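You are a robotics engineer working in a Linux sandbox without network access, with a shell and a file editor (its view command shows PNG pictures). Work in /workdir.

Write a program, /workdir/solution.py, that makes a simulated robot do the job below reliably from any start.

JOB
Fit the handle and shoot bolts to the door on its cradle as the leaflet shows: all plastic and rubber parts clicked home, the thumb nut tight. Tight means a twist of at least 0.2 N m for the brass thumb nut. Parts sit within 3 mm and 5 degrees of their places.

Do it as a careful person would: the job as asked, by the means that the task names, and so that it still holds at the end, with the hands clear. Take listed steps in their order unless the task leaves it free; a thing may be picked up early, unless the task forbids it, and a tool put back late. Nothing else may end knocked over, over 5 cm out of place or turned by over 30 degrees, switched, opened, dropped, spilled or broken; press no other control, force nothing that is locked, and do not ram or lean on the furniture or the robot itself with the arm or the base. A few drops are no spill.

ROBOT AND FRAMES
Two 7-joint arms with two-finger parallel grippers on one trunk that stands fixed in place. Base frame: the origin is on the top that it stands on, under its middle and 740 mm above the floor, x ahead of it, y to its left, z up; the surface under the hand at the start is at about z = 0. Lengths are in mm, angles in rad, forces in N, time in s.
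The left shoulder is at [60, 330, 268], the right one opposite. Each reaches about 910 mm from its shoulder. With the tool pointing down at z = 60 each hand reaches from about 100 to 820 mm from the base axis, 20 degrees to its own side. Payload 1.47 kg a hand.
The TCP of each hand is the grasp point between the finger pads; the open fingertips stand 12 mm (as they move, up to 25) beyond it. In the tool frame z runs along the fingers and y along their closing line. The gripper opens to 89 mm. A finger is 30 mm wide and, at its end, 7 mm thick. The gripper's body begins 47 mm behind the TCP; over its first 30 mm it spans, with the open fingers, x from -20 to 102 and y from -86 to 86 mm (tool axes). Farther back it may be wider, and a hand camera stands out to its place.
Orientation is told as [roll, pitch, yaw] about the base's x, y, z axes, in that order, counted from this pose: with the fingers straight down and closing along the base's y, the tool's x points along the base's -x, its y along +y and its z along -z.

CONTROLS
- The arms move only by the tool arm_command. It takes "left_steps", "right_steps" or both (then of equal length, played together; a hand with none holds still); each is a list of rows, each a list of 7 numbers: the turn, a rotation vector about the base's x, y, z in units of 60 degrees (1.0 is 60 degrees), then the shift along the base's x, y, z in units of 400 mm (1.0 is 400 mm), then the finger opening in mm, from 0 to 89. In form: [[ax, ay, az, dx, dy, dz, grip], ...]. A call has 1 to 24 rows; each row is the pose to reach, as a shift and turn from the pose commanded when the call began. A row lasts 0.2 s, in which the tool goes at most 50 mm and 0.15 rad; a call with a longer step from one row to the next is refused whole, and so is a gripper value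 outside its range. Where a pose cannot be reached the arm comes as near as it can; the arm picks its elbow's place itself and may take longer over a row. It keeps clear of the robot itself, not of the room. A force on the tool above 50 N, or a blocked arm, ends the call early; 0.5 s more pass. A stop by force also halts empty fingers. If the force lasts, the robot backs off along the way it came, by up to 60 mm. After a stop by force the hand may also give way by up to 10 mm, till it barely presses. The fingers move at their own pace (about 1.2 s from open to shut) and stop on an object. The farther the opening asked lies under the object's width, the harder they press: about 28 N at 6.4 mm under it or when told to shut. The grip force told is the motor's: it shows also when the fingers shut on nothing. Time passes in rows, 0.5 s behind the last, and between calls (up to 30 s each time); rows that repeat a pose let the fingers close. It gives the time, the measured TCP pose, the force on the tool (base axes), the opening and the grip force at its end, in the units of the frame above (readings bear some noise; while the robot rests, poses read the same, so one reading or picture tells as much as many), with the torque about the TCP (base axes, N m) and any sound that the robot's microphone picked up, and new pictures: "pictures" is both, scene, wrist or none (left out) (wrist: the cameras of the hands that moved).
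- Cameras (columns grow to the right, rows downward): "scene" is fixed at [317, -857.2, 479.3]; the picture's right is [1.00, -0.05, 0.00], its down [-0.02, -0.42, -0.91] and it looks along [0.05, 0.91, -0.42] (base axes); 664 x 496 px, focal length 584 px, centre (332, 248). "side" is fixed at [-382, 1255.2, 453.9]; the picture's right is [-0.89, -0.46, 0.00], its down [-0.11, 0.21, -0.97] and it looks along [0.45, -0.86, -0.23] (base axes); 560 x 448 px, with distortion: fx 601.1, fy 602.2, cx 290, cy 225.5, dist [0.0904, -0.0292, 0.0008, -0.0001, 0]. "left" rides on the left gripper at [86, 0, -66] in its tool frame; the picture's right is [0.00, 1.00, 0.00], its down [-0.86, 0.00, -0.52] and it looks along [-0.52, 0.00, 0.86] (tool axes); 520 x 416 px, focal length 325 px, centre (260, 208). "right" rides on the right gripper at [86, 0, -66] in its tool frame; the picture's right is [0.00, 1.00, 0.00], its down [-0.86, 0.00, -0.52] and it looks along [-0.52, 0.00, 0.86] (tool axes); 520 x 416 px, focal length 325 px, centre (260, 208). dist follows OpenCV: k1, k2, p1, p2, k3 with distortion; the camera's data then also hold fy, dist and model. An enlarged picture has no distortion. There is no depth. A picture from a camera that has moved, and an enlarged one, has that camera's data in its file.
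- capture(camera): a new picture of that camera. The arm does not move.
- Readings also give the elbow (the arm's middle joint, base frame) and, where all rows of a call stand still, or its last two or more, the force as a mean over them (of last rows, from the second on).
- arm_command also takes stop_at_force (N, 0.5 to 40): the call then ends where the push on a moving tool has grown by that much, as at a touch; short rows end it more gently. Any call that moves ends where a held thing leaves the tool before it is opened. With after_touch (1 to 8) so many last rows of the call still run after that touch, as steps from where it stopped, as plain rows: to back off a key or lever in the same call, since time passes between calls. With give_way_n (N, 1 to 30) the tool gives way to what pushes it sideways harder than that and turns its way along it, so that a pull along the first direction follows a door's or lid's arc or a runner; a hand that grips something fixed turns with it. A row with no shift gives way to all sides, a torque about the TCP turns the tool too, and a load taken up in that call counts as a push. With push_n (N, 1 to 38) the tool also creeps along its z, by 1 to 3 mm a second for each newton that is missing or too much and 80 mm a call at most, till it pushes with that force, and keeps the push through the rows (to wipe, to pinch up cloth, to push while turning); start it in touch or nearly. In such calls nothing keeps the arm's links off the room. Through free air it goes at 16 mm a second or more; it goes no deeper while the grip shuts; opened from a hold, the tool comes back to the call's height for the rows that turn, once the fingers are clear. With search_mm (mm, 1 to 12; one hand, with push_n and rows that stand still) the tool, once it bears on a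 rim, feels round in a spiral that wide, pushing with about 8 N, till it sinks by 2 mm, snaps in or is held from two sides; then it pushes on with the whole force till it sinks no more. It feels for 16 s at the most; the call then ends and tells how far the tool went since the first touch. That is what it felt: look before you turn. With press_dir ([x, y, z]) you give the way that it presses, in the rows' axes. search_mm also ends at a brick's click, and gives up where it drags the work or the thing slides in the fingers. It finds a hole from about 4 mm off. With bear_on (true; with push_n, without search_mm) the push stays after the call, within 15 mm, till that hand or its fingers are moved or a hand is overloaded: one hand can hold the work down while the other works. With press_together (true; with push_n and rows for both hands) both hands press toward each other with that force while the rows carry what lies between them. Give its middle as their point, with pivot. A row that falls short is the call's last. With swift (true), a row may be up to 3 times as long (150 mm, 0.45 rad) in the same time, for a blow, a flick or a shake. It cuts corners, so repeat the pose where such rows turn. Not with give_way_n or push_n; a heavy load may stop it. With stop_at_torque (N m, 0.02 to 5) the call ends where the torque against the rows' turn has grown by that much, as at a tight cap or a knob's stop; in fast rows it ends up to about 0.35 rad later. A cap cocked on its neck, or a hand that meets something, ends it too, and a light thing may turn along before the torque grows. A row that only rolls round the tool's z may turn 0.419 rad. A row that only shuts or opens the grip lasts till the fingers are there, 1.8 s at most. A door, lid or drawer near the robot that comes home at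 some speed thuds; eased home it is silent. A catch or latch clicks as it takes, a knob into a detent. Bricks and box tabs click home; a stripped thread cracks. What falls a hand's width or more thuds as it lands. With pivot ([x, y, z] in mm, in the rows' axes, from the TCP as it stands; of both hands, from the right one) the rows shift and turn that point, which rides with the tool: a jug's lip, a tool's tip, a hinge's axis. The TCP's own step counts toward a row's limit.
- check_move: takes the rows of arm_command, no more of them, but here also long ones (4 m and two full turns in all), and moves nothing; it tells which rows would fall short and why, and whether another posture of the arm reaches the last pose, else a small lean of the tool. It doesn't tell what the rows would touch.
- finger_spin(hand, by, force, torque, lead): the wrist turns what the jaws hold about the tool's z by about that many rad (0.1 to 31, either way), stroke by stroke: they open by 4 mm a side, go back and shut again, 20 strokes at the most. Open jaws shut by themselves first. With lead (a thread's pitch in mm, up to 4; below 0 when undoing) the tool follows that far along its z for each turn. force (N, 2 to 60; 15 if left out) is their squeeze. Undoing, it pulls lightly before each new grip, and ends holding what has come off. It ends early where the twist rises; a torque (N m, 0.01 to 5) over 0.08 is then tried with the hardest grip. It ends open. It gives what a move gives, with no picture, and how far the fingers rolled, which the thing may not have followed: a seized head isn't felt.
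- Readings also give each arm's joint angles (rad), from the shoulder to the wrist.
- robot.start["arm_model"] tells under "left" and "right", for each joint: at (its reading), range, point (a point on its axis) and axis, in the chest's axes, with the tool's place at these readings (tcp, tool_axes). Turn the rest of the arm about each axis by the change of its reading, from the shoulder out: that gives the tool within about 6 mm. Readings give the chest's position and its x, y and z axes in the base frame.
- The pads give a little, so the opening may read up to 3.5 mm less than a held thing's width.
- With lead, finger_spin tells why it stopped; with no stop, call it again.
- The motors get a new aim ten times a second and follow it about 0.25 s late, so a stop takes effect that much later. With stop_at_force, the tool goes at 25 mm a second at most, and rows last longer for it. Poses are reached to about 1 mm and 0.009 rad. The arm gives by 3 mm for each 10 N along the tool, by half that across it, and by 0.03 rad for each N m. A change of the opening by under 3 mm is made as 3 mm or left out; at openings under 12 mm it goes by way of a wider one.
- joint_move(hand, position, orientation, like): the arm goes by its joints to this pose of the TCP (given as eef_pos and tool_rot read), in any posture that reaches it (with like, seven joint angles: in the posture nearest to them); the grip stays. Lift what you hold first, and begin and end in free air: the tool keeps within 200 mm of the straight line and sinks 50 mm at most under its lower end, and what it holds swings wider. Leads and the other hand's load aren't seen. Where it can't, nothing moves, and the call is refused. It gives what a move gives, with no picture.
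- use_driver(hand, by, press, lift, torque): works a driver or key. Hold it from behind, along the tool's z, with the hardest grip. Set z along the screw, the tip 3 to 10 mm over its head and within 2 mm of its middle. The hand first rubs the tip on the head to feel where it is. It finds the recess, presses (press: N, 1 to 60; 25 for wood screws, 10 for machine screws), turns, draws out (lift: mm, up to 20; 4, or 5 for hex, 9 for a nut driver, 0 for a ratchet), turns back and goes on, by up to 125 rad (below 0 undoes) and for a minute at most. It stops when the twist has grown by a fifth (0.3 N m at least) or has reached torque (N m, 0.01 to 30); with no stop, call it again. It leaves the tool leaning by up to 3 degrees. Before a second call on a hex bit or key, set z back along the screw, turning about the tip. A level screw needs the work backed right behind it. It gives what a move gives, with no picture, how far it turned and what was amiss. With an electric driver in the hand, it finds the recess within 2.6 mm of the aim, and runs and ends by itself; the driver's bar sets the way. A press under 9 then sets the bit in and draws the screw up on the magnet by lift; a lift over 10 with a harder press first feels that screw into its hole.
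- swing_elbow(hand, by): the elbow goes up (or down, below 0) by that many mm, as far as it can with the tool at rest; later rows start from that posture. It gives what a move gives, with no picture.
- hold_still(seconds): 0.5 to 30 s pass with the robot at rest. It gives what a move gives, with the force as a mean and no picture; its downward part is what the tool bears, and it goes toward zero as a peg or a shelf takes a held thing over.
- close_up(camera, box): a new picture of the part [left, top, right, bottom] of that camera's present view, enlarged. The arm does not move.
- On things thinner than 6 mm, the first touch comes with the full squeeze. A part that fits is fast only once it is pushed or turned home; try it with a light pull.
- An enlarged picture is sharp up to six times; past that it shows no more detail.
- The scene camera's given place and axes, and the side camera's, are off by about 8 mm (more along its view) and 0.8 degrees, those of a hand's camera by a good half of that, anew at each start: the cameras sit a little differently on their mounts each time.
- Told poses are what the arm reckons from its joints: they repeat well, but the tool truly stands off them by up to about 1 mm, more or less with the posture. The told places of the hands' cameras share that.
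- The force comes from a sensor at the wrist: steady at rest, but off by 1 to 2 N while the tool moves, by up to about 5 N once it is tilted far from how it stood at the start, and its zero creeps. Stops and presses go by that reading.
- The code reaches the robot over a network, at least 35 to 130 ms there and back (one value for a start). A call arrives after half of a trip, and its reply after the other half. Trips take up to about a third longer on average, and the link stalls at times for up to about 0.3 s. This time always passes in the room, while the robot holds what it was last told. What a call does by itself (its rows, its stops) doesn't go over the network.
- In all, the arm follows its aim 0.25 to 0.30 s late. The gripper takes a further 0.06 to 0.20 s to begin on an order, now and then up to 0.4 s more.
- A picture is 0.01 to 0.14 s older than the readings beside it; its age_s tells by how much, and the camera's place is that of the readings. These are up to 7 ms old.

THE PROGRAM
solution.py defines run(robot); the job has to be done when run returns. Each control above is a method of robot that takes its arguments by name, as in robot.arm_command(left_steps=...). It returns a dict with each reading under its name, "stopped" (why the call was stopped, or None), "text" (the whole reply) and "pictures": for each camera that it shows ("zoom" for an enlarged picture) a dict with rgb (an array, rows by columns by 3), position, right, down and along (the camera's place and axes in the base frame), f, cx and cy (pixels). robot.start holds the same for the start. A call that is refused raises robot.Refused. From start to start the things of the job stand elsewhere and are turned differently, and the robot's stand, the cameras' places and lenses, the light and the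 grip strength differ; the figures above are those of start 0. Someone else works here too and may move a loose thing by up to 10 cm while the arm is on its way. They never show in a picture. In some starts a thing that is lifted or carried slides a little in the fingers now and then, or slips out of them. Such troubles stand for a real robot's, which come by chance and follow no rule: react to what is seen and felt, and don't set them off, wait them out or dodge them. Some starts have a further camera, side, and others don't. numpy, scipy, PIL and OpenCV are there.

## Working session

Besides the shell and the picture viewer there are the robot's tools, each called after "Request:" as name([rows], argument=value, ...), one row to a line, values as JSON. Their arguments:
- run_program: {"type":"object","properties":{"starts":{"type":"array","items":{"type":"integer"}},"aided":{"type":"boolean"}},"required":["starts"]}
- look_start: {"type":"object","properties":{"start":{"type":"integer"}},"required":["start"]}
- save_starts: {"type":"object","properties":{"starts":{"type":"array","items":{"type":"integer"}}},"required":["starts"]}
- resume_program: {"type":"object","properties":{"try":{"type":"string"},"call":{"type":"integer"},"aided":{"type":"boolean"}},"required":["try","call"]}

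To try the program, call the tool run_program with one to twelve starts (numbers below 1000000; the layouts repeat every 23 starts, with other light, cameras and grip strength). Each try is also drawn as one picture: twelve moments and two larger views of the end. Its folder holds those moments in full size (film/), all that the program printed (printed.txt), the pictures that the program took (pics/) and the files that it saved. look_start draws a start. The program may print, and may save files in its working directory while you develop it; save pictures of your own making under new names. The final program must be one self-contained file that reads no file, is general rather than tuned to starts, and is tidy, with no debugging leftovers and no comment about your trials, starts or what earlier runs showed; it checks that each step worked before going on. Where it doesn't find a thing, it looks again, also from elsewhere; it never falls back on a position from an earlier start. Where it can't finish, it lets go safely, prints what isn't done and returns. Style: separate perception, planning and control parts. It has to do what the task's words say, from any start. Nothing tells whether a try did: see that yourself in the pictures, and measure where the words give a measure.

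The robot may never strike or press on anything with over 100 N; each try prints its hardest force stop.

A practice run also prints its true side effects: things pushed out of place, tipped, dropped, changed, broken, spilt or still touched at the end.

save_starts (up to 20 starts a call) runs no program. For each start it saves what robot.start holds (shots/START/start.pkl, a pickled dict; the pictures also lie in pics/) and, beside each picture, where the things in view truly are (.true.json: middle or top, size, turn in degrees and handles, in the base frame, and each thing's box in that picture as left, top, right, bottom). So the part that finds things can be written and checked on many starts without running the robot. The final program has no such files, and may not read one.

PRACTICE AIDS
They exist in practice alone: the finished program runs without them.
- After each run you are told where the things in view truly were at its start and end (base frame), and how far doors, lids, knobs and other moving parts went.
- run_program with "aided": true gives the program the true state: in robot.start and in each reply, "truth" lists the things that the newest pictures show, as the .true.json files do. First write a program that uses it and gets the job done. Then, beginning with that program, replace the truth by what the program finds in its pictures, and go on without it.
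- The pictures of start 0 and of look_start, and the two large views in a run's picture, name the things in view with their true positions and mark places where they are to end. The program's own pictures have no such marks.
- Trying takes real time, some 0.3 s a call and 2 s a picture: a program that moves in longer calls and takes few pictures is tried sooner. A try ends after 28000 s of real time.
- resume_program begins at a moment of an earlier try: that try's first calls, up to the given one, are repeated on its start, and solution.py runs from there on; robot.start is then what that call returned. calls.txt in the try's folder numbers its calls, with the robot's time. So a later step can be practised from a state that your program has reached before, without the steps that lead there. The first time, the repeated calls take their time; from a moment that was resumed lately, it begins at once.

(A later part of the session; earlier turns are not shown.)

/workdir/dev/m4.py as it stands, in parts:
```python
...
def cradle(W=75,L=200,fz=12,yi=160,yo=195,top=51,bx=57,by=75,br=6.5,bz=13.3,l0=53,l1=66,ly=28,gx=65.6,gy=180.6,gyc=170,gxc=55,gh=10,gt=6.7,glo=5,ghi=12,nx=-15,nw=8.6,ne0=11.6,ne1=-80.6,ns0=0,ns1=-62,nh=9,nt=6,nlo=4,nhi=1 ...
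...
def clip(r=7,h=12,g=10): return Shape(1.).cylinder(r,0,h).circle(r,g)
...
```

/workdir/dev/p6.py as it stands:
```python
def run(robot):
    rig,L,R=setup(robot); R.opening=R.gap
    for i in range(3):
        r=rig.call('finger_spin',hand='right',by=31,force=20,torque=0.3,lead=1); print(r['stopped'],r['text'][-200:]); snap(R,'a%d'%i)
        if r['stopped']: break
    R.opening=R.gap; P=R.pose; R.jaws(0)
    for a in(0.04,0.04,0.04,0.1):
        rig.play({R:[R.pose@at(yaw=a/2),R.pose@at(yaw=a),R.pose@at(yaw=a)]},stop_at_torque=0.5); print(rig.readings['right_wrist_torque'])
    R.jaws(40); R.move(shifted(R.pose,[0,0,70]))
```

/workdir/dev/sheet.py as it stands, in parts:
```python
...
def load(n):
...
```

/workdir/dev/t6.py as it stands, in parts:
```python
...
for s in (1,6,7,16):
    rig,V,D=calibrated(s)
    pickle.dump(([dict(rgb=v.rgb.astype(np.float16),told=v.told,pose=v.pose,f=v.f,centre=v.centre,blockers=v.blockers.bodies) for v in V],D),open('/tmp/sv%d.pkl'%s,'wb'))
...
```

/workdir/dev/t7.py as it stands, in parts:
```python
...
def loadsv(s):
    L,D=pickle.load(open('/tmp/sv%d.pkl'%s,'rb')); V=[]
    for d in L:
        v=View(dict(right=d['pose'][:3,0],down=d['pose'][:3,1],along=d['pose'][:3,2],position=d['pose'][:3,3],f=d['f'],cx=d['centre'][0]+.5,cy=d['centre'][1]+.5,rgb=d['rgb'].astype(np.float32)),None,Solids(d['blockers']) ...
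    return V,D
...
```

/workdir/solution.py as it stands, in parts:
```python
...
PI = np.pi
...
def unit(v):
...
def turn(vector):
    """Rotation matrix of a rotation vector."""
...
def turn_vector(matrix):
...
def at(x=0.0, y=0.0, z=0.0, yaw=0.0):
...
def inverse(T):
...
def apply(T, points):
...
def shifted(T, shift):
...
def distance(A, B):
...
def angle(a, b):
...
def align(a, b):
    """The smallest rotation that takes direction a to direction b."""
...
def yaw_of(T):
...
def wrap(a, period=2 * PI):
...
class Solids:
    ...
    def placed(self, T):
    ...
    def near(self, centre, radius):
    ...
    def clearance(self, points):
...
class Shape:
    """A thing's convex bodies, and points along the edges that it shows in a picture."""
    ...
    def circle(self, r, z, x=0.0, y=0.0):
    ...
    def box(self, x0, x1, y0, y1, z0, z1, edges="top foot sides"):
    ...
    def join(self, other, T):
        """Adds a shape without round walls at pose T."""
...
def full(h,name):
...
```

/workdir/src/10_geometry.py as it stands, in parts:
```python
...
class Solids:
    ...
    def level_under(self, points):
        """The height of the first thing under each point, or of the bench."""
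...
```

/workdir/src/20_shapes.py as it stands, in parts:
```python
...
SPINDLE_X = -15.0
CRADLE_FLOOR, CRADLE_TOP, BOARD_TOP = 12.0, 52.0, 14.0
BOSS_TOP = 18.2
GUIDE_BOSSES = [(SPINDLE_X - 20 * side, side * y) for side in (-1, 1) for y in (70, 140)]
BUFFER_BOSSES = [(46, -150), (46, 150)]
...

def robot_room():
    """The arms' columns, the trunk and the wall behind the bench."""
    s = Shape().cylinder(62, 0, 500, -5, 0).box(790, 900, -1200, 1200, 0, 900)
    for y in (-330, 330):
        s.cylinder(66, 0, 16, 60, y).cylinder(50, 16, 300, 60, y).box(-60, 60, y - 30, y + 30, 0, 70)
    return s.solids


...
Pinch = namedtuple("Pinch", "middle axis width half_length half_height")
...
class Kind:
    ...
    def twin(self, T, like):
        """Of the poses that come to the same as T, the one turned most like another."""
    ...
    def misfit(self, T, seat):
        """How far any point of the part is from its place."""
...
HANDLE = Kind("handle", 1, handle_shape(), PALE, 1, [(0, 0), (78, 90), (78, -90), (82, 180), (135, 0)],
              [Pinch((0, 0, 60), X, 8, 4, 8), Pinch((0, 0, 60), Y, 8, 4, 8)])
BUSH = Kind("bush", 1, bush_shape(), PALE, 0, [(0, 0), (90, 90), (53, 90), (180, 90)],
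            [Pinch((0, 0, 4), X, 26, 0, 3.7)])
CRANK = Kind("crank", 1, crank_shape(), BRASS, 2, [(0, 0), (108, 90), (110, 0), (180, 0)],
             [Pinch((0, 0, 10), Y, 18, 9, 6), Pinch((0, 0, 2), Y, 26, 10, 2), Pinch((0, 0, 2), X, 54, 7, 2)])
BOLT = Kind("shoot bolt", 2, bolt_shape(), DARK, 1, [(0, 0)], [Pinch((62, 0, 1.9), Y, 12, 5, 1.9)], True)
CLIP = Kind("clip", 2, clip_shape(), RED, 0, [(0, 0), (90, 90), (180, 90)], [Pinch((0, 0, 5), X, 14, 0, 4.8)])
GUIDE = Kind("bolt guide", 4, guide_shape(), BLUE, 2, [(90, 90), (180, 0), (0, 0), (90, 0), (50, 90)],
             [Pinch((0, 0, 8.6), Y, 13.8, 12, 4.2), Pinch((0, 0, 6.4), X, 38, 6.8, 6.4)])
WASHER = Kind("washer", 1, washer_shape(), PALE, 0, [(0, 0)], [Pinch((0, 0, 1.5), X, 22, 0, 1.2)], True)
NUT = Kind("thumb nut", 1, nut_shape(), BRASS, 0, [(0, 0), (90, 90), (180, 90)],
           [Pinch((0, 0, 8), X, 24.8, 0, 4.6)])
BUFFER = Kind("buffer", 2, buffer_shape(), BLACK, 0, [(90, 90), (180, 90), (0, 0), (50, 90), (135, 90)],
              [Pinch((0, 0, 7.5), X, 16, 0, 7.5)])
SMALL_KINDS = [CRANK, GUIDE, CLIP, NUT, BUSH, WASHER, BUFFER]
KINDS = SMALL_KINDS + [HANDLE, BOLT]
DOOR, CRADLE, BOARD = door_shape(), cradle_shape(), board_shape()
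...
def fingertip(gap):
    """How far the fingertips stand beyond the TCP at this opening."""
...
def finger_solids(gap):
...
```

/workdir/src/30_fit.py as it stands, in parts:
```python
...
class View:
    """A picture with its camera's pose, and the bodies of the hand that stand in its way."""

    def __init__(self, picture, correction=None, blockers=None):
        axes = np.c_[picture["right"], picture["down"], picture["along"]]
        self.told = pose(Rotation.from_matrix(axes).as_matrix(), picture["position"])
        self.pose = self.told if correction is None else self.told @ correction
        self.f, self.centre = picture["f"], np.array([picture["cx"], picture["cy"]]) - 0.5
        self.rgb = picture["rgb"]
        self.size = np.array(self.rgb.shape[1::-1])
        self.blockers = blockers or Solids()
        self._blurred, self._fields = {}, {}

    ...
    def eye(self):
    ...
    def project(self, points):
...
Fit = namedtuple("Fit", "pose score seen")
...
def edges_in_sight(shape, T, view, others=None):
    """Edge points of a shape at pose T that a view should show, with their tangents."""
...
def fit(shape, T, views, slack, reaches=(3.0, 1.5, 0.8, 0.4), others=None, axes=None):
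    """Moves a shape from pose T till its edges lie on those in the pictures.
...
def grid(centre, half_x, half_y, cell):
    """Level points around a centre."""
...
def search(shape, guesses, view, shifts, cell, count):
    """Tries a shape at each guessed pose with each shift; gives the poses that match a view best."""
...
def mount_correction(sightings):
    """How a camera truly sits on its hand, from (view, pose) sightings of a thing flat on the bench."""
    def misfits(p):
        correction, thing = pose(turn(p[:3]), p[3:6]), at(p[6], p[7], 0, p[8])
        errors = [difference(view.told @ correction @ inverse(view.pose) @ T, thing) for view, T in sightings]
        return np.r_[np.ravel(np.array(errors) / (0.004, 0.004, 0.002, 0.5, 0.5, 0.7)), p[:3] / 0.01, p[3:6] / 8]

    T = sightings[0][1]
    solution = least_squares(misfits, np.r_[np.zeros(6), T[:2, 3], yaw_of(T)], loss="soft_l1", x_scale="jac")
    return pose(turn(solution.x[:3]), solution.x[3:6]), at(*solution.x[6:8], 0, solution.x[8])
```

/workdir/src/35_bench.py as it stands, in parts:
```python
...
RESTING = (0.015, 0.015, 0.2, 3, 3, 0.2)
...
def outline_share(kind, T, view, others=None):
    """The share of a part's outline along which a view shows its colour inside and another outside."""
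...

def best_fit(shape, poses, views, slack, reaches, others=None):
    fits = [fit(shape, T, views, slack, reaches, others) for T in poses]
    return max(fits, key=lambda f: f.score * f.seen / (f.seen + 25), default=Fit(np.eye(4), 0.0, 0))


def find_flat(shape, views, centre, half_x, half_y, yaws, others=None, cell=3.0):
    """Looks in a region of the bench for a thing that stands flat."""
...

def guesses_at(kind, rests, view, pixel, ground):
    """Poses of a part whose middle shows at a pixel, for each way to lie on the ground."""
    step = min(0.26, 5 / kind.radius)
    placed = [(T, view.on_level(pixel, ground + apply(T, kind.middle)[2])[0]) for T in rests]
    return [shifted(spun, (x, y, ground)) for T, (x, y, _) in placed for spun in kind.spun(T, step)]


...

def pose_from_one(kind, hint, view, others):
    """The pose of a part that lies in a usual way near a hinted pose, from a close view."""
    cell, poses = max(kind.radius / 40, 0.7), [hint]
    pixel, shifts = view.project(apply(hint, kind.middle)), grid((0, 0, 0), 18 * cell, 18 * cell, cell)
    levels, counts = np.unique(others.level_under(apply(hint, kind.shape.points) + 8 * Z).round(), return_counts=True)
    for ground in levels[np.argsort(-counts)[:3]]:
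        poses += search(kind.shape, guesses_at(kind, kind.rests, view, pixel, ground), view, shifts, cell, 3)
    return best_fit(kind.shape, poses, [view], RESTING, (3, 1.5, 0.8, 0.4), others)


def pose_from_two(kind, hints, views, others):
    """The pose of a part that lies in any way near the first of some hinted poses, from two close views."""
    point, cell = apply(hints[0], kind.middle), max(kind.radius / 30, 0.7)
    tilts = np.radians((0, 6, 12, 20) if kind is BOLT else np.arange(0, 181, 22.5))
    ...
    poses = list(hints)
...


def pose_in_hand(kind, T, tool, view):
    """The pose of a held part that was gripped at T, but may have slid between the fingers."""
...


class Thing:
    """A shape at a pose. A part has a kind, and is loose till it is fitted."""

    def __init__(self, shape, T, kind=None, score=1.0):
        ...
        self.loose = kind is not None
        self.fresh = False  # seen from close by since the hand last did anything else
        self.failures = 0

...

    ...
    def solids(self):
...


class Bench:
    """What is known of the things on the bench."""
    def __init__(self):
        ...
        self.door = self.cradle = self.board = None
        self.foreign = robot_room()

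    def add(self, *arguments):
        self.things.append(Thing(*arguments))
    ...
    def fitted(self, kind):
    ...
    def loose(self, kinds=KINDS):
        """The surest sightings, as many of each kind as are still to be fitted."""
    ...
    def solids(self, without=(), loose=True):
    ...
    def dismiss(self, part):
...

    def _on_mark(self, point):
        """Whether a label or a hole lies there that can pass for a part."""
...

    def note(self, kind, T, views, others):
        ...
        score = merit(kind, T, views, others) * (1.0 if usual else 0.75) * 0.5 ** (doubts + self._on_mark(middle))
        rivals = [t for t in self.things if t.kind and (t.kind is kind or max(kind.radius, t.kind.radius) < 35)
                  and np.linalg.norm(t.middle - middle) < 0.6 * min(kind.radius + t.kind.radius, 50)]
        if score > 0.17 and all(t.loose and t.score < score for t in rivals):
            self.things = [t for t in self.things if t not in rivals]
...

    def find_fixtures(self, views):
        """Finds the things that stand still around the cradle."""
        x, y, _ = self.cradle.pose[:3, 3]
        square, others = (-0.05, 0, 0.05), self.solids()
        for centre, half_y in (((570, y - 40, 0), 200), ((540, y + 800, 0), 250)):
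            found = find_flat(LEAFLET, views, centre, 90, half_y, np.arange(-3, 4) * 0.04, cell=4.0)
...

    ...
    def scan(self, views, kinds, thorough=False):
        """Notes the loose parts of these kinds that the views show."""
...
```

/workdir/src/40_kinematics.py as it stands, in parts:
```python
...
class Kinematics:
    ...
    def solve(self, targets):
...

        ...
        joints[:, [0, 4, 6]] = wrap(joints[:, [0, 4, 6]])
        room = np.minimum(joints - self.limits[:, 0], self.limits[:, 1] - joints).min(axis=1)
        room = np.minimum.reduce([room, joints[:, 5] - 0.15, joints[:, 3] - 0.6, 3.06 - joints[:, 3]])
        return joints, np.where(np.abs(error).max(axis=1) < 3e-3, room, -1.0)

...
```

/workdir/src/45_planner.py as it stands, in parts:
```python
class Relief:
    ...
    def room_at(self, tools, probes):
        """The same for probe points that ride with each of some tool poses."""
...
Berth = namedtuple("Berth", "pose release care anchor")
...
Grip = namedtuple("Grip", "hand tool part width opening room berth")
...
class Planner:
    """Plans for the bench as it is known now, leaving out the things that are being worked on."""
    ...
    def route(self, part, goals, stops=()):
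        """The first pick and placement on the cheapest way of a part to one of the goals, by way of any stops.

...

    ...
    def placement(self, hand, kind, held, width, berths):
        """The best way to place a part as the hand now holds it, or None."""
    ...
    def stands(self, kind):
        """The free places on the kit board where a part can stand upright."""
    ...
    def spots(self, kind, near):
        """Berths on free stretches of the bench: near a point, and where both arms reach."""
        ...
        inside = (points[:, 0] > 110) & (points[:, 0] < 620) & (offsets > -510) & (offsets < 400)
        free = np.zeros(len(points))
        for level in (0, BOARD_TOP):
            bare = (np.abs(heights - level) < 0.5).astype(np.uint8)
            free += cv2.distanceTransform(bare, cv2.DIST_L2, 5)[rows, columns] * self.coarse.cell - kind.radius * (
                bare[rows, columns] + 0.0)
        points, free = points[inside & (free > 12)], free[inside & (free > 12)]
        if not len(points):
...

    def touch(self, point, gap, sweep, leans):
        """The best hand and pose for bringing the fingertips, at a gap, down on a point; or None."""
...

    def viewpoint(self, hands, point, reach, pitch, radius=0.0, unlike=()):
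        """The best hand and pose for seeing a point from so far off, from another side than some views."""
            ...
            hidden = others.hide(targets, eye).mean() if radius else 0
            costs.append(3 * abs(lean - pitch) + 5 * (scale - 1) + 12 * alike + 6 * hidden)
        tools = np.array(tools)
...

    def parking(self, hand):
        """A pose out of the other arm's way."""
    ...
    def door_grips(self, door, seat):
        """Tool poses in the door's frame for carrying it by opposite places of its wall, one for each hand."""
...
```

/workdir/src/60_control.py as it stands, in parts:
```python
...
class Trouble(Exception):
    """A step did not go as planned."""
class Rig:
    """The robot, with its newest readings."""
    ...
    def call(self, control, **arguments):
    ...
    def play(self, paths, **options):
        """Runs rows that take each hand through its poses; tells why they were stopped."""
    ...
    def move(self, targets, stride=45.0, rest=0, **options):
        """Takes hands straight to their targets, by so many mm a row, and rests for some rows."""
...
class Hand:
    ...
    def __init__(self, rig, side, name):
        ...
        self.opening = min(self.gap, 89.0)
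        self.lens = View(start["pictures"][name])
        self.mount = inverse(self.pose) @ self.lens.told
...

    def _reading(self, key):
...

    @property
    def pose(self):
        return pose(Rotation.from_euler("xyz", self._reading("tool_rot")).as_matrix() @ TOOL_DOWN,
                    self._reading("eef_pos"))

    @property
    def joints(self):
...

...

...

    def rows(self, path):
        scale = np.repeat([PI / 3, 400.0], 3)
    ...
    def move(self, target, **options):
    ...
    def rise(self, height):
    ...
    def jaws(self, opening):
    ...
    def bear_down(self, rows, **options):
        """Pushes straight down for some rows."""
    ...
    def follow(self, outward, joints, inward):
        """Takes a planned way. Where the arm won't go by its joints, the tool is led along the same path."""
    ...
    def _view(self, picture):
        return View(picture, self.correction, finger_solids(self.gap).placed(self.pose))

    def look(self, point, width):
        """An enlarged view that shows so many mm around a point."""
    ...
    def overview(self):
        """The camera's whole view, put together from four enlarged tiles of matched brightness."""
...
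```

```bash
cd /workdir && python - <<'EOF'
p='src/40_kinematics.py'; s=open(p).read()
s=s.replace('''        room = np.minimum(joints - self.limits[:, 0], self.limits[:, 1] - joints).min(axis=1)
        room = np.minimum.reduce([room, joints[:, 5] - 0.15, joints[:, 3] - 0.6, 3.06 - joints[:, 3]])
''','''        room = np.minimum(joints - self.limits[:, 0], self.limits[:, 1] - joints) * (1, 1, 1, 2, 1, 1, 1)
        room = np.minimum.reduce([room.min(axis=1), joints[:, 5] - 0.15, joints[:, 3] - 0.6])
''')
open(p,'w').write(s)
p='src/20_shapes.py'; s=open(p).read()
s=s.replace("[Pinch((0, 0, 7.5), X, 16, 0, 7.5)])","[Pinch((0, 0, 7.5), X, 16, 0, 7.5), Pinch((0, 0, -3), X, 7, 0, 2.8)])")
s=s.replace('''def robot_room():''','''def unexplored_room():
    """The room that things may take on a bench not yet seen."""
    return Shape().box(-150, 900, -1250, 1250, 0, 110).box(520, 900, -1250, 1250, 0, 265).solids


def robot_room():''')
open(p,'w').write(s)
p='src/35_bench.py'; s=open(p).read()
s=s.replace('''        self.foreign = robot_room()
''','''        self.foreign = robot_room() + unexplored_room()
''')
s=s.replace('''        square, others = (-0.05, 0, 0.05), self.solids()
''','''        self.foreign = robot_room()
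        square, others = (-0.05, 0, 0.05), self.solids()
''')
s=s.replace('''        self.fresh = False  # seen from close by since the hand last did anything else
''','''        self.views = []  # close views that show the part where it is now
''')
s=s.replace('''def guesses_at(''','''def find_door(view, centre, half_x, half_y):
    """Looks for the door around a point, allowing for a camera that sits off its told place."""
    guesses = [at(*centre, yaw) for yaw in np.arange(-4, 5) * 0.05]
    poses = search(DOOR, guesses, view, grid((0, 0, 0), half_x, half_y, 4.0), 4.0, 2)
    return best_fit(DOOR, poses, [view], (0.03, 0.03, 0.05, 8, 8, 15), (8, 5, 3, 1.5, 0.8))


def guesses_at(''')
s=s.replace('''class Thing:''','''def seat_as_seen(seat, anchor, views, others):
    """A seat, shifted to where the views show the thing that it belongs to."""
    found = fit(anchor.shape, anchor.pose, views, (0.002, 0.002, 0.01 if anchor.kind is None else 0.03, 1.5, 1.5, 0.3),
                (3, 1.5, 0.8, 0.4), others)
    shift = (found.pose @ inverse(anchor.pose) @ seat - seat)[:3, 3] * (1, 1, 0)
    return shifted(seat, shift) if found.score > 0.25 and found.seen > 20 and np.linalg.norm(shift) < 5 else seat


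class Thing:''')
open(p,'w').write(s)
p='src/30_fit.py'; s=open(p).read()
s=s.replace('''    """How a camera truly sits on its hand, from (view, pose) sightings of a thing flat on the bench."""''','''    """How a camera truly sits on its hand, from (view, pose) sightings of a thing flat on the bench.

    Gives the thing's pose as well, and by how many mm the sightings disagree.
    """''')
s=s.replace('''    return pose(turn(solution.x[:3]), solution.x[3:6]), at(*solution.x[6:8], 0, solution.x[8])''','''    p, spread = solution.x, np.abs(solution.fun[:-6].reshape(-1, 6)[:, 3:]).max() * 0.6
    return pose(turn(p[:3]), p[3:6]), at(*p[6:8], 0, p[8]), spread''')
open(p,'w').write(s)
p='src/45_planner.py'; s=open(p).read()
s=s.replace("def viewpoint(self, hands, point, reach, pitch, radius=0.0, unlike=()):","def viewpoint(self, hands, point, reach, pitch, radius=0.0, unlike=(), heading=None):")
s=s.replace('''            costs.append(3 * abs(lean - pitch) + 5 * (scale - 1) + 12 * alike + 6 * hidden)''','''            astray = 0 if heading is None else abs(wrap(yaw - heading))
            costs.append(3 * abs(lean - pitch) + 5 * (scale - 1) + 12 * alike + 6 * hidden + 1.2 * astray)''')
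s=s.replace('''            free += cv2.distanceTransform(bare, cv2.DIST_L2, 5)[rows, columns] * self.coarse.cell - kind.radius * (
                bare[rows, columns] + 0.0)
''','''            free += cv2.distanceTransform(bare, cv2.DIST_L2, 5)[rows, columns] * self.coarse.cell
''')
s=s.replace("free = np.zeros(len(points))","free = np.full(len(points), -kind.radius)")
open(p,'w').write(s)
EOF
cat > src/70_job.py <<'EOF'
# ======================================================================================
# The job
# ======================================================================================

class Stuck(Exception):
    """A step cannot be finished."""


class Worker:
    """Looks around the bench and moves parts on it."""

    def __init__(self, robot):
        self.rig, self.bench = Rig(robot), Bench()
        self.hands = self.rig.hands
        self.failed = []  # hands and tool poses that led to trouble
        self.load = None  # the hand, the part, its pose in the tool frame and its width

    def planner(self, *without):
        return Planner(self.bench, self.hands, without, self.failed)

    def others(self, part, *more):
        return self.bench.solids([part, *more]).near(part.middle, part.kind.radius + 150)

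    # ---------------------------------------------------------------- getting about

    def go(self, hand, target, alone=True):
        """Takes a hand to a pose in free air, with the other one out of its way."""
        if alone:
            self.park(self.hands[1 - hand.side])
        if self.load and self.load[0] is hand:
            _, part, held, _ = self.load
            way = self.planner(part).way(hand, target, apply(held, part.shape.points[::4]))
        else:
            way = self.planner().way(hand, target)
        if way is None:
            raise Trouble(f"there is no free way for the {hand.name} hand")
        hand.follow(*way)

    def park(self, hand):
        if not hand.parked:
            self.go(hand, self.planner().parking(hand), alone=False)
            hand.parked = True

    def face(self, point, reach, pitch, part=None, hands=None, **wishes):
        """Brings a camera to where it sees a point from so far off, and gives its hand."""
        for _ in range(3):
            choice = self.planner(part).viewpoint(hands or self.hands, np.array(point, float), reach, pitch, **wishes)
            if choice is None:
                break
            try:
                self.go(*choice)
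                return choice[0]
            except Trouble:
                self.failed.append(choice)
        raise Trouble(f"no camera can be brought to see {np.round(point)}")

    # ---------------------------------------------------------------- looking

    def sweep(self, points, height, heading=0.0):
        """Views straight down on some points, as far as they can be reached."""
        views = []
        for point in points:
            try:
                hand = self.face(point, height, 0.55, heading=heading)
                views.append(hand.overview())
            except Trouble as trouble:
                print(trouble)
        return views

    def calibrate(self, hand, door):
        """Finds how the hand's camera sits, from views of the door from several sides. Gives the door's pose."""
        for _ in range(3):
            middle, sightings, views = door[:3, 3] * (1, 1, 0), [], []
            towards = (hand.kinematics.shoulder - middle) * (1, 1, 0)
            point = middle + unit(towards) * np.clip(np.linalg.norm(towards) - 550, 0, 110)
            while len(sightings) < 4 and len(views) < 6:
                views.append(self.face(point, 330, 0.25, hands=[hand], unlike=views).look(point, 600))
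                found = find_door(views[-1], middle, 130, 130)
                if found.score > 0.38 and found.seen > 150:
                    sightings.append((views[-1], found.pose))
            if len(sightings) >= 3:
                hand.correction, door, spread = mount_correction(sightings)
                if spread < 2.5:
                    return door
        raise Stuck(f"the {hand.name} camera could not be calibrated")

    def explore(self):
        """Finds the door, calibrates the cameras on it, and maps the bench around it."""
        bench = self.bench
        for hand in self.hands:
            self.park(hand)
        views = []
        for y, heading in ((-150, 0), (200, 0), (-500, 0), (0, PI), (-350, PI), (450, 0), (-750, 0)):
            views += self.sweep([(350, y, 0)], 520, heading)
            found = find_door(views[-1], (440, y, 0), 200, 400) if views else Fit(None, 0, 0)
            if found.score > 0.38 and found.seen > 200:
                break
        else:
            raise Stuck("the door was not found")
        door = found.pose
        for hand in self.hands[::-1]:
            hand.jaws(0)
            door = self.calibrate(hand, door)
            own = [y for y in door[1, 3] + np.array([50, -210, -470, 310]) if (y > 40) == (hand.side == 0)]
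            views += self.sweep([(330, y, 0) for y in own if abs(y - views[0].eye[1]) > 60], 520)
        for view in views:
            view.pose = view.told @ min(self.hands, key=lambda hand: hand.name != view.camera).correction
        bench.door = bench.add(DOOR, door)
        for attempt in range(3):
            found = find_flat(CRADLE, views, (280, door[1, 3], 0), 110, 150, (-0.05, 0, 0.05), bench.door.solids)
            if found.score > 0.3:
                break
            views += self.sweep([(250, door[1, 3] + 200 * attempt - 100, 0)], 420, PI)
        else:
            raise Stuck("the cradle was not found")
        bench.cradle = bench.add(CRADLE, found.pose)
        bench.find_fixtures(views)
        bench.scan(views, KINDS)

    def searches(self, kind):
        """Looks for a kind of part in ever more thorough ways, pausing after each."""
        x, y, _ = self.bench.cradle.pose[:3, 3]
        for height, heading, xs, ys, thorough in (
                (520, PI, [350], (40, -220, -480, 300), False),
                (280, 0, [x], (-110, 110), True),
                (360, PI / 2, [170, 480], (-450, -230, -10, 210, 400), True),
                (360, -PI / 2, [120, 340, 560], (-520, -310, -100, 110, 320), True)):
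            for point in itertools.product(xs, np.add(ys, y), [0]):
                self.bench.scan(self.sweep([point], height, heading), [kind], thorough)
                yield

    def inspect(self, part):
        """Looks at a part from close by and notes its pose; tells whether it is there."""
        kind, middle, others = part.kind, part.middle, self.others(part)
        reach, width, radius = 190 + kind.radius, 2 * kind.radius + 60, min(kind.radius, 25)
        hand = self.face(middle, reach, 0.25, part, radius=radius)
        views = [hand.look(middle, width)]
        found = pose_from_one(kind, part.pose, views[0], others)
        if part.failures or found.score * outline_share(kind, found.pose, views[0], others) < 0.5:
            hints = [found.pose, part.pose] if found.score > 0.45 else [part.pose, found.pose]
            hand = self.face(middle, reach, 0.1, part, radius=radius, unlike=views)
            views.append(hand.look(middle, width))
            found = pose_from_two(kind, hints, views, others)
            share = np.mean([outline_share(kind, found.pose, view, others) for view in views])
            if found.score * max(share, 0.55) < 0.3:
                self.bench.dismiss(part)
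                self.bench.scan([hand.overview()], [kind])
                return False
        part.pose, part.views, part.score = found.pose, views, 1.0
        self.bench.drop_doubles(part)
        return True

    def find(self, kind, near):
        """A loose part of a kind, seen from close by. One that is near a point comes first."""
        searches = self.searches(kind)
        for _ in range(60):
            parts = self.bench.loose([kind])
            if parts:
                part = min(parts, key=lambda p: (np.linalg.norm(p.middle - near) > 30, p.failures // 2, not p.views))
                if part.views or self.inspect(part):
                    return part
            elif next(searches, "none left") == "none left":
                break
        raise Stuck(f"no {kind.name} was found")

    # ---------------------------------------------------------------- handling

    def check_load(self):
        hand, part, held, width = self.load
        part.pose = hand.pose @ held
        if not max(width - 6, 1.5) < hand.gap < width + 2.5:
            raise Trouble(f"the fingers don't hold the {part.kind.name} as they should")

    def pick(self, part, grip):
        """Takes a part and lifts it a little. Tells False if a light pull shows that it is fast."""
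        hand, kind = grip.hand, part.kind
        above = shifted(grip.tool, 55 * Z)
        self.go(hand, above)
        hand.jaws(grip.opening)
        view, part.views = hand.look(part.middle, 2 * kind.radius + 40), []
        found = fit(kind.shape, grip.part, [view], RESTING, (4, 2, 1, 0.5), self.others(part))
        if found.score < 0.35 or kind.misfit(found.pose, grip.part) > 4:
            raise Trouble(f"the {kind.name} is not where it was seen")
        held = inverse(grip.tool) @ grip.part
        tool = found.pose @ inverse(held)
        closing = tool[:3, 1]
        if abs(closing[2]) > 0.15:
            hand.move(shifted(tool, 15 * unit(Z - closing[2] * closing)), stride=5, stop_at_force=5)
        hand.move(tool, stride=5, stop_at_force=5)
        if distance(hand.pose, tool) > 2.5:
            raise Trouble(f"the fingers met something on their way to the {kind.name}")
        hand.jaws(0)
        offset = apply(inverse(hand.pose), tool[:3, 3]) * (1, 0, 1)
        self.load = hand, part, shifted(held, offset), grip.width
        self.check_load()
        if self.bench.door.solids.clearance(part.middle[None])[0] < 40 and part.middle[2] > CRADLE_TOP:
            if hand.move(shifted(tool, 8 * Z), stride=2, stop_at_force=3):
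                hand.move(tool, stride=2)
                self.let_go(grip.opening)
                return False
        hand.rise(30)
        self.check_load()
        return True

    def let_go(self, opening):
        hand, part, held, _ = self.load
        part.pose, self.load = hand.pose @ held, None
        hand.jaws(opening)
        hand.rise(55)

    def hover(self, grip, berths):
        """Carries the load over its berth and looks how it sits in the fingers.

        Where it has slid, another way to place it is planned. Gives the grip and the view.
        """
        hand, part, held, width = self.load
        planner = self.planner(part)
        for _ in range(4):
            below = planner.coarse.room_at([grip.part], part.shape.points[::4])[0, 0]
            self.go(hand, shifted(grip.tool, (max(-below, 0) + 24) * Z))
            self.check_load()
            view = hand.look((part.middle + apply(grip.part, part.kind.middle)) / 2, 2 * part.kind.radius + 70)
            found = pose_in_hand(part.kind, part.pose, hand.pose, view)
            slid = part.kind.misfit(found.pose, part.pose) > 2.5
            held = inverse(hand.pose) @ found.pose
            self.load = hand, part, held, width
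            self.check_load()
            if not slid:
                return grip, view
            grip = (planner.placement(hand, part.kind, held, width, [grip.berth, *berths])
                    or planner.placement(hand, part.kind, held, width, planner.spots(part.kind, part.middle)))
            if grip is None:
                break
        raise Trouble(f"the {part.kind.name} has slid in the fingers")

    def lower(self, hand, target, grip):
        """Lowers the load till it is home or nearly, feeling for the hole if it lands beside it."""
        bottom = target[2, 3] - min(grip.berth.release + 1, grip.room - 0.3)
        hand.move(shifted(target, (hand.pose[2, 3] - target[2, 3]) * Z), rest=1)
        for attempt in range(4):
            start = hand.pose if attempt else target
            hand.move(shifted(start, (bottom - start[2, 3]) * Z), stride=4.5, stop_at_force=3)
            if hand.pose[2, 3] < target[2, 3] + 1.6 or grip.berth.anchor is None:
                return True
            if attempt == 3 or distance(hand.pose, shifted(target, (hand.pose[2, 3] - target[2, 3]) * Z)) > 6:
                break
            hand.bear_down(3, push_n=8, search_mm=3)
            self.check_load()
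        return False

    def place(self, grip, berths=()):
        """Puts the load down at a berth, lets go and looks whether it is there."""
        hand, part = self.load[:2]
        for _ in range(2):
            grip, view = self.hover(grip, berths)
            berth, seat = grip.berth, grip.part
            if berth.anchor:
                seat = seat_as_seen(seat, berth.anchor, [view], self.others(part, berth.anchor) + part.solids)
            held = self.load[2]
            if not part.kind.folds:
                seat = pose(align((grip.tool @ held)[:3, 2], seat[:3, 2]) @ (grip.tool @ held)[:3, :3], seat[:3, 3])
            if self.lower(hand, seat @ inverse(held), grip):
                break
            hand.rise(25)
        else:
            raise Trouble(f"the {part.kind.name} did not go into its place")
        self.let_go(grip.opening)
        lying = shifted(seat, -berth.release * Z)
        view = hand.look(apply(lying, part.kind.middle), 2 * part.kind.radius + 50)
        heights = {0.0, round(max(part.pose[2, 3] - lying[2, 3], 0), 1)}
        found = best_fit(part.shape, [shifted(lying, z * Z) for z in heights], [view], (0.02, 0.02, 0.1, 2, 2, 0.5),
                         (2.5, 1.2, 0.6), self.others(part))
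        part.pose, part.failures = lying, 0
        if found.score > 0.42 and part.kind.misfit(found.pose, lying) < berth.release + 2.5:
            part.pose, part.views = found.pose, [view]

    def carry(self, part, goals):
        """Takes a part one stage towards one of the goals. Tells False if it proves to be fast where it is."""
        planner = self.planner(part)
        stops = planner.stands(part.kind)
        cost, first, second = planner.route(part, goals, stops)
        if cost > 17:
            stops += planner.spots(part.kind, part.middle)
            cost, first, second = planner.route(part, goals, stops)
        if first is None:
            part.failures += 1
            part.views = []
            self.make_room(part, goals)
            return True
        grip = first
        try:
            if not self.pick(part, first):
                return False
            grip = second
            self.place(second, planner.stands(part.kind))
        except Trouble:
            self.failed.append((grip.hand, grip.tool))
            part.failures += 1
            self.recover(grip.hand)
            raise
        return True

    def recover(self, hand):
        """Frees a hand after trouble, setting down what it holds."""
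        if self.load:
            _, part, held, width = self.load
            part.pose = hand.pose @ held
            if hand.gap < 1.5:
                self.load = None
                part.pose = shifted(part.pose, (self.others(part).level_under(part.middle) + 8 - part.middle[2]) * Z)
            else:
                planner, grip = self.planner(part), None
                if part.middle[2] > planner.solids.level_under(part.middle) + part.kind.radius:
                    grip = planner.placement(hand, part.kind, held, width, planner.spots(part.kind, part.middle))
                try:
                    if grip:
                        self.go(hand, shifted(grip.tool, 40 * Z))
                except Trouble as trouble:
                    print(trouble)
                drop = part.middle[2] if grip is None else 45
                hand.move(shifted(hand.pose, -drop * Z), stride=5, stop_at_force=3)
                self.let_go(min(hand.gap + 12, 89))
                return
        hand.rise(40)

    def make_room(self, part, goals):
        """Moves aside the loose part that is nearest to one that can't be taken, or to its goal."""
        places = np.array([part.middle, apply(goals[0].pose, part.kind.middle)])
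        spans = {other: np.linalg.norm(places - other.middle, axis=1).min() - other.kind.radius
                 for other in self.bench.loose() if other is not part and other.failures < 3}
        other = min(spans, key=spans.get, default=None)
        if other is None or spans[other] > 90:
            raise Trouble(f"no way was found to take the {part.kind.name}")
        if other.views or self.inspect(other):
            other.failures += 1
            planner = self.planner(other)
            _, first, second = planner.route(other, planner.spots(other.kind, other.middle))
            if first is not None:
                self.carry(other, [second.berth])


class Fitter(Worker):
    """Does the leaflet's steps."""

    CARE = 40.0

    def attempts(self, count, what):
        for _ in range(count):
            yield
        raise Stuck(f"{what} failed again and again")

    def seat(self, x, y, z, release, anchor, yaw=0.0):
        """A berth given in the frame of the door."""
        return Berth(self.bench.door.pose @ at(x, y, z, yaw), release, self.CARE, anchor)

    def is_seated(self, part, berth):
        """Whether a part was seen at its seat, or no higher above it than where it is let go."""
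        if np.linalg.norm(part.middle - apply(berth.pose, part.kind.middle)) > 15:
            return False
        seat = seat_as_seen(berth.pose, berth.anchor, part.views, self.others(part, berth.anchor) + part.solids)
        height = np.clip(part.middle[2] - apply(seat, part.kind.middle)[2], 0, berth.release + 0.5)
        return part.kind.misfit(part.pose, shifted(seat, height * Z)) < 2.5

    def fit_part(self, kind, berth, fasten=None):
        """Brings a part to its seat and makes it fast there."""
        tries, fast = 0, False
        for _ in self.attempts(16, f"fitting a {kind.name}"):
            try:
                part = self.find(kind, apply(berth.pose, kind.middle))
                if not self.is_seated(part, berth) or (tries >= 2 and not fast):
                    self.rig.clicked, tries = False, 0
                    fast = not self.carry(part, [berth])
                    if not fast:
                        continue
                tries += 1
                if fasten is None or fasten(part, berth) or fast:
                    break
                part.views = []
            except Trouble as trouble:
                print(trouble)
        part.loose = False
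        part.pose = kind.twin(berth.pose, part.pose) if kind is not CRANK else part.pose

    def bring_tips(self, part, point, gap, opening, leans):
        """Brings the fingertips over a point of a seated part. Gives the hand and the pose that touches it."""
        choice = self.planner(part).touch(point, gap, opening - gap, leans)
        if choice is None:
            raise Trouble(f"the fingers can't get at the {part.kind.name}")
        hand, tool = choice
        try:
            self.go(hand, shifted(tool, 50 * Z))
        except Trouble:
            self.failed.append(choice)
            raise
        hand.jaws(opening)
        return choice

    def press(self, part, berth):
        """Presses a part home with the fingertips; tells whether it clicked."""
        top = part.shape.solids.corners[:, 2].max()
        point = np.r_[part.pose[:2, 3], berth.pose[2, 3] + top]
        gap = 15.0 if part.kind is BUSH else 0.0
        hand, tool = self.bring_tips(part, point, gap, gap, np.radians((0, 8, -8, 16, -16)))
        hand.move(shifted(tool, (berth.release + 3) * Z), stride=5, stop_at_force=5)
        if distance(hand.pose, tool) < berth.release + 6:
            hand.bear_down(8, push_n=37, give_way_n=2)
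        hand.rise(50)
        if not self.rig.clicked:
            self.failed.append((hand, tool))
        return self.rig.clicked

    def tighten(self, nut, berth):
        """Runs the nut down the stud; tells whether it then resists a twist of over 0.2 N m."""
        lowest = berth.pose[2, 3] + 4
        hand, tool = self.bring_tips(nut, np.r_[nut.pose[:2, 3], max(nut.pose[2, 3] + 4, lowest)], 24.8, 38.0, [0.0])
        hand.reach(tool, stride=5, stop_at_force=5)
        twist = 0.0
        for _ in range(7):
            reply = self.rig.call("finger_spin", hand=hand.name, by=31, force=20, torque=0.27, lead=1)
            hand.opening = hand.gap
            hand.move(shifted(hand.pose, max(lowest + fingertip(24.8) - hand.pose[2, 3], 0) * Z))
            if reply["stopped"] and "twist" in reply["stopped"]:
                twist = self.try_twist(hand)
                if twist > 0.215:
                    break
        hand.rise(60)
        view = hand.look(apply(berth.pose, NUT.middle), 70)
        seat = seat_as_seen(berth.pose, self.bench.fitted(CRANK)[0], [view], self.others(nut, *self.bench.fitted(CRANK)))
        found = fit(NUT.shape, seat, [view], (0.01, 0.01, 0.01, 0.3, 0.3, 4), (4, 2, 1, 0.5), self.others(nut))
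        nut.pose = found.pose
        print(f"the thumb nut resists {twist:.2f} N m, {found.pose[2, 3] - seat[2, 3]:.1f} mm above its seat")
        return twist > 0.215 and found.pose[2, 3] - seat[2, 3] < 2.5

    def try_twist(self, hand):
        """Turns the nut on with the hardest grip, and gives the largest twist that it resisted."""
        opening, twists = hand.opening, []
        hand.jaws(0)
        rest = hand.twist
        for _ in range(4):
            self.rig.play({hand: [hand.pose @ at(yaw=0.012 * k) for k in (1, 2, 2)]})
            twists.append(abs(hand.twist - rest))
            if twists[-1] > 0.25:
                break
        hand.jaws(opening)
        return max(twists)

    # ---------------------------------------------------------------- the door

    def clear_cradle(self):
        """Moves aside the loose parts that lie on the cradle or in the door, or close to where the door is held."""
        bench = self.bench
        bench.scan(self.sweep([bench.cradle.pose[:3, 3]], 400), SMALL_KINDS)
        for _ in self.attempts(20, "clearing the cradle"):
            parts = [part for part in bench.loose() for thing in (bench.cradle, bench.door)
                     if np.all(np.abs(apply(inverse(thing.pose), part.middle)[:2]) < (76, 196))]
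            if not parts:
                return
            try:
                if parts[0].views or self.inspect(parts[0]):
                    self.carry(parts[0], self.planner(parts[0]).spots(parts[0].kind, parts[0].middle))
            except Trouble as trouble:
                print(trouble)

    def see_door(self):
        """The door's pose, from above its last known place."""
        bench, door = self.bench, self.bench.door
        others = bench.solids([door])
        for heading in (0, PI, PI / 2):
            views = self.sweep([door.pose[:3, 3]], 420, heading)
            poses = [door.pose, bench.cradle.pose @ at(z=CRADLE_TOP)]
            poses += [find_door(view, door.pose[:3, 3], 130, 130).pose for view in views]
            found = best_fit(DOOR, poses, views, (0.05, 0.05, 0.05, 6, 6, 3), (6, 3, 1.5, 0.8), others)
            if found.score > 0.36 and found.seen > 200:
                return found.pose
        raise Stuck("the door is lost from sight")

    def move_both(self, grips, door, **options):
        return self.rig.move({hand: door @ grip for hand, grip in grips.items()}, **options)

    def set_jaws(self, opening):
        for hand in self.hands:
            hand.opening = opening
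        self.rig.play({hand: [hand.pose] for hand in self.hands})

    def holds_door(self):
        return all(0.7 < hand.gap < 5 for hand in self.hands)

    def carry_door(self, seat):
        """Lifts the door with both hands and lowers it over the spindle."""
        door = self.bench.door
        grips = self.planner(door).door_grips(door.pose, seat)
        if grips is None:
            raise Trouble("no way was found to hold the door")
        order = sorted(self.hands, key=lambda hand: hand.parked)
        for hand in order:
            self.go(hand, shifted(door.pose @ grips[hand], 60 * Z), alone=False)
        self.set_jaws(18)
        targets = {}
        for hand in self.hands:
            found = fit(DOOR, door.pose, [hand.look(apply(hand.pose, (0, 0, 70)), 300)],
                        (0.003, 0.003, 0.01, 3, 3, 0.5), (4, 2, 1, 0.5), self.bench.solids([door]))
            if found.score < 0.3 or distance(found.pose @ grips[hand], door.pose @ grips[hand]) > 5:
                raise Trouble("the door is not where it was seen")
            targets[hand] = shifted(door.pose @ grips[hand], (found.pose @ grips[hand] - door.pose @ grips[hand])[:3, 3])
        try:
            if self.rig.move(targets, stride=5, stop_at_force=6):
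                raise Trouble("the fingers met something on their way to the door")
            self.set_jaws(0)
            grips = {hand: inverse(door.pose) @ hand.pose for hand in self.hands}
            for waypoint in (shifted(door.pose, 12 * Z), shifted(door.pose, (112 - door.pose[2, 3]) * Z),
                             shifted(seat, 60 * Z)):
                if not self.holds_door() or self.move_both(grips, waypoint, stride=25):
                    raise Trouble("the door is not held as it should be")
                door.pose = waypoint
            views = [hand.look(apply(hand.pose, (0, 0, 30)), 300) for hand in self.hands]
            found = fit(DOOR, door.pose, views, (0.02, 0.02, 0.02, 3, 3, 3), (6, 3, 1.5, 0.8))
            if found.score > 0.35 and np.abs(apply(found.pose, DOOR.points) - apply(door.pose, DOOR.points)).max() > 2.5:
                grips = {hand: inverse(found.pose) @ hand.pose for hand in self.hands}
                self.move_both(grips, door.pose, stride=10)
            for _ in range(2):
                self.move_both(grips, shifted(seat, -1.0 * Z), stride=4.5, stop_at_force=8)
            door.pose = seat
        except Trouble:
            if any(hand.gap < 5 for hand in self.hands):
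                self.rig.move({hand: shifted(hand.pose, (30 - hand.pose[2, 3]) * Z) for hand in self.hands},
                              stride=5, stop_at_force=6)
            raise
        finally:
            self.set_jaws(18)
            self.rig.move({hand: shifted(hand.pose, 70 * Z) for hand in self.hands}, stride=30)

    def lay_door(self):
        door, seat = self.bench.door, self.bench.cradle.pose @ at(z=CRADLE_TOP)
        self.clear_cradle()
        for _ in self.attempts(6, "laying the door on the cradle"):
            door.pose = self.see_door()
            if np.abs(apply(door.pose, DOOR.points) - apply(seat, DOOR.points)).max() < 3.5:
                door.pose = seat
                return
            try:
                self.carry_door(seat)
            except Trouble as trouble:
                print(trouble)

    # ---------------------------------------------------------------- the steps

    def steps(self):
        """The leaflet's steps in their order, each with what does it."""
        bench = self.bench

        def last(kind):
            return bench.fitted(kind)[-1]

        def pin(side):
            x, y, _ = apply(inverse(bench.door.pose) @ CRANK.twin(last(CRANK).pose, bench.door.pose), (20 * side, 0, 0))
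            return x, y

        def handle():
            seat = bench.cradle.pose @ at(SPINDLE_X, 0, CRADLE_FLOOR, -PI / 2)
            bench_clear = [part for part in bench.loose() if np.linalg.norm(part.middle - apply(seat, (34, 0, 0))) < 90]
            if bench_clear:
                self.clear_cradle()
            self.fit_part(HANDLE, Berth(seat, 0.5, self.CARE, bench.cradle))

        def bolt(side):
            x, y = pin(side)
            yaw = np.arctan2(-180 * side - y, SPINDLE_X + 20 * side - x)
            self.fit_part(BOLT, self.seat(x, y, BOSS_TOP, 2.5, last(CRANK), yaw))

        def simple(kind, place, z, release, anchor, fasten=None):
            self.fit_part(kind, self.seat(*place, z, release, anchor), fasten)

        hub = (SPINDLE_X, 0)
        yield "look at the bench", self.explore
        yield "put the handle into its nest", handle
        yield "lay the door on the cradle", self.lay_door
        yield "click the bush home", lambda: simple(BUSH, hub, 6, 2.5, last(HANDLE), self.press)
        yield "put the crank on the spindle", lambda: simple(CRANK, hub, 14, 0.5, last(HANDLE))
        for side in (-1, 1):
            yield "put a shoot bolt on its pin", lambda side=side: bolt(side)
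        for side in (-1, 1):
            yield "click a clip home", lambda side=side: simple(CLIP, pin(side), 22, 2.5, last(CRANK), self.press)
        for boss in GUIDE_BOSSES:
            yield "click a bolt guide home", lambda boss=boss: simple(GUIDE, boss, BOSS_TOP, 2.5, bench.door, self.press)
        yield "put the washer on", lambda: simple(WASHER, hub, 30, 1, last(CRANK))
        yield "tighten the thumb nut", lambda: simple(NUT, hub, 33, 6.5, last(WASHER), self.tighten)
        for boss in BUFFER_BOSSES:
            yield "click a buffer home", lambda boss=boss: simple(BUFFER, boss, 12, 2.5, bench.door, self.press)

    def work(self):
        """Does the steps; gives those that are not done."""
        steps = list(self.steps())
        try:
            while steps:
                steps[0][1]()
                print("done:", steps.pop(0)[0])
        except (Stuck, Trouble) as trouble:
            print(trouble)
        for hand in self.hands:
            try:
                if self.load and self.load[0] is hand:
                    self.recover(hand)
                self.park(hand)
            except Trouble as trouble:
                print(trouble)
        return [name for name, _ in steps]


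def run(robot):
    undone = Fitter(robot).work()
    print("NOT DONE: " + "; ".join(undone) if undone else "All steps are done.")
EOF
python - <<'EOF'
p='/workdir/src/60_control.py'; s=open(p).read()
s=s.replace('''    def rows(self, path):''','''    @property
    def twist(self):
        return float(self.pose[:3, 2] @ self._reading("wrist_torque"))

    def rows(self, path):''')
s=s.replace("return View(picture, self.correction, finger_solids(self.gap).placed(self.pose))","return View(picture, self.name, self.correction, finger_solids(self.gap).placed(self.pose))")
s=s.replace('self.lens = View(start["pictures"][name])','self.lens = View(start["pictures"][name], name)')
open(p,'w').write(s)
p='/workdir/src/30_fit.py'; s=open(p).read()
s=s.replace('''    def __init__(self, picture, correction=None, blockers=None):
''','''    def __init__(self, picture, camera, correction=None, blockers=None):
        self.camera = camera
''')
open(p,'w').write(s)
p='/workdir/src/35_bench.py'; s=open(p).read()
s=s.replace('''    def _on_mark(self''','''    def _rivals(self, kind, middle):
        """The sightings that can't be true if a part of this kind has its middle there."""
        return [t for t in self.things if t.kind and (t.kind is kind or max(kind.radius, t.kind.radius) < 35)
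                and np.linalg.norm(t.middle - middle) < 0.6 * min(kind.radius + t.kind.radius, 50)]

    def drop_doubles(self, part):
        doubles = [t for t in self._rivals(part.kind, part.middle) if t.loose and t is not part and t.score < 0.5]
        doubles += [t for t in self.sightings(part.kind) if t is not part and np.linalg.norm(t.middle - part.middle) < 8]
        self.things = [t for t in self.things if t not in doubles]

    def _on_mark(self''')
s=s.replace('''        rivals = [t for t in self.things if t.kind and (t.kind is kind or max(kind.radius, t.kind.radius) < 35)
                  and np.linalg.norm(t.middle - middle) < 0.6 * min(kind.radius + t.kind.radius, 50)]
''','''        rivals = self._rivals(kind, middle)
''')
open(p,'w').write(s)
EOF
sed -i 's/,None,Solids(d/,"left",None,Solids(d/' dev/t7.py
cat > dev/trace.py <<'EOF'
VERBOSE=True
def _fmt(v):
    if isinstance(v,Fit): return 'Fit(%s s%.2f n%d)'%(_fmt(v.pose),v.score,v.seen)
    if isinstance(v,Grip): return 'Grip(%s %s w%.0f/%.0f room%.1f hold%s -> %s)'%(v.hand.name[0],_fmt(v.tool),v.width,v.opening,v.room,apply(inverse(v.part)@v.tool,fingertip(v.width)*Z).round(1).tolist(),_fmt(v.part))
    if isinstance(v,np.ndarray) and v.shape==(4,4): return '[%.1f %.1f %.1f y%.1f t%.1f]'%(*v[:3,3],np.degrees(yaw_of(v)),np.degrees(angle(v[:3,2],Z)))
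    if isinstance(v,np.ndarray): return str(v.round(1).tolist())
    if isinstance(v,Thing): return '%s@%s'%(v.kind.name if v.kind else 'thing',_fmt(v.pose))
    if isinstance(v,(Kind,Hand)): return v.name
    if isinstance(v,float): return '%.2f'%v
    if isinstance(v,Berth): return 'B'+_fmt(v.pose)
    if isinstance(v,(tuple,list)): return '('+' '.join(_fmt(x) for x in v[:4])+')'
    if isinstance(v,(View,Solids,Shape,Planner,dict)): return '.'
    return str(v)
_depth=[0]; _pics=[0]
def _draw(view,shape,T,others,tag):
    im=np.clip(view.rgb,0,255).astype(np.uint8).copy()
    P,t=edges_in_sight(shape,T,view,others)
    for u in view.project(P): cv2.circle(im,tuple(int(v) for v in u*16),10,(0,255,0),-1,cv2.LINE_AA,4)
    _pics[0]+=1; name='f%03d_%s'%(_pics[0],tag); cv2.imwrite(name+'.jpg',im[...,::-1]); return name
def _wrapf(name,getargs):
    f=globals()[name]
    def g(*a,**k):
        _depth[0]+=1
        try: r=f(*a,**k)
        finally: _depth[0]-=1
        if _depth[0]==0 or name=='fit' and _depth[0]==100:
            shape,T,views,others=getargs(*a,**k); tag=''
            if isinstance(r,Fit):
                tag=' '.join(_draw(v,shape,r.pose,others,name) for v in views[:2])
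                kinds=[q for q in KINDS if q.shape is shape]
                if kinds: tag+=' share '+_fmt([outline_share(kinds[0],r.pose,v,others) for v in views[:2]])+' misfit %.1f'%kinds[0].misfit(r.pose,T)
            print('  >',name,_fmt(T),'=',_fmt(r),tag)
        return r
    globals()[name]=g
_wrapf('fit',lambda shape,T,views,slack,reaches=None,others=None,axes=None:(shape,T,views,others))
_wrapf('best_fit',lambda shape,poses,views,slack,reaches,others=None:(shape,poses[0] if poses else np.eye(4),views,others))
_wrapf('pose_from_one',lambda kind,hint,view,others:(kind.shape,hint,[view],others))
_wrapf('pose_from_two',lambda kind,hints,views,others:(kind.shape,hints[0],views,others))
_wrapf('pose_in_hand',lambda kind,T,tool,view:(kind.shape,T,[view],None))
_wrapf('find_door',lambda view,c,a,b:(DOOR,at(*c),[view],None))
def _wrapm(cls,name,quiet=False,after=None):
    f=getattr(cls,name)
    def g(self,*a,**k):
        t=_tm.process_time()
        if not quiet: print('==',name,*map(_fmt,a))
        _depth[0]+=quiet
        try: r=f(self,*a,**k)
        finally: _depth[0]-=quiet
        if r is not None and not quiet or name in('route','placement','touch'): print('  <',name,_fmt(r),'%.1fs'%(_tm.process_time()-t))
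        if after: after(self,_tm.process_time()-t)
        return r
    setattr(cls,name,g)
def _show(b,t): print('  scan %.1fs:'%t,'; '.join('%s%s %.2f %s t%.0f'%('' if p in b.loose() else '?',p.kind.name,p.score,p.middle.round().astype(int).tolist(),np.degrees(angle(p.pose[:3,2],Z))) for p in b.things if p.kind and p.loose))
_wrapm(Bench,'scan',True,_show)
for _n in('route','placement','touch'): _wrapm(Planner,_n,True)
for _n in('calibrate','inspect','pick','place','recover','make_room','lower'): _wrapm(Worker,_n)
for _n in('fit_part','is_seated','press','tighten','try_twist','carry_door','clear_cradle'): _wrapm(Fitter,_n)
_mc=mount_correction
def mount_correction(s):
    r=_mc(s); print('  mount',np.degrees(turn_vector(r[0][:3,:3])),r[0][:3,3],_fmt(r[1]),'spread %.2f'%r[2]); return r
_sas=seat_as_seen
def seat_as_seen(seat,*a):
    r=_sas(seat,*a); print('  seat shift',(r-seat)[:3,3]); return r
EOF
python dev/build.py dev/trace.py && python -m pyflakes solution.py 2>/dev/null | head
```

```text
2310 lines
```

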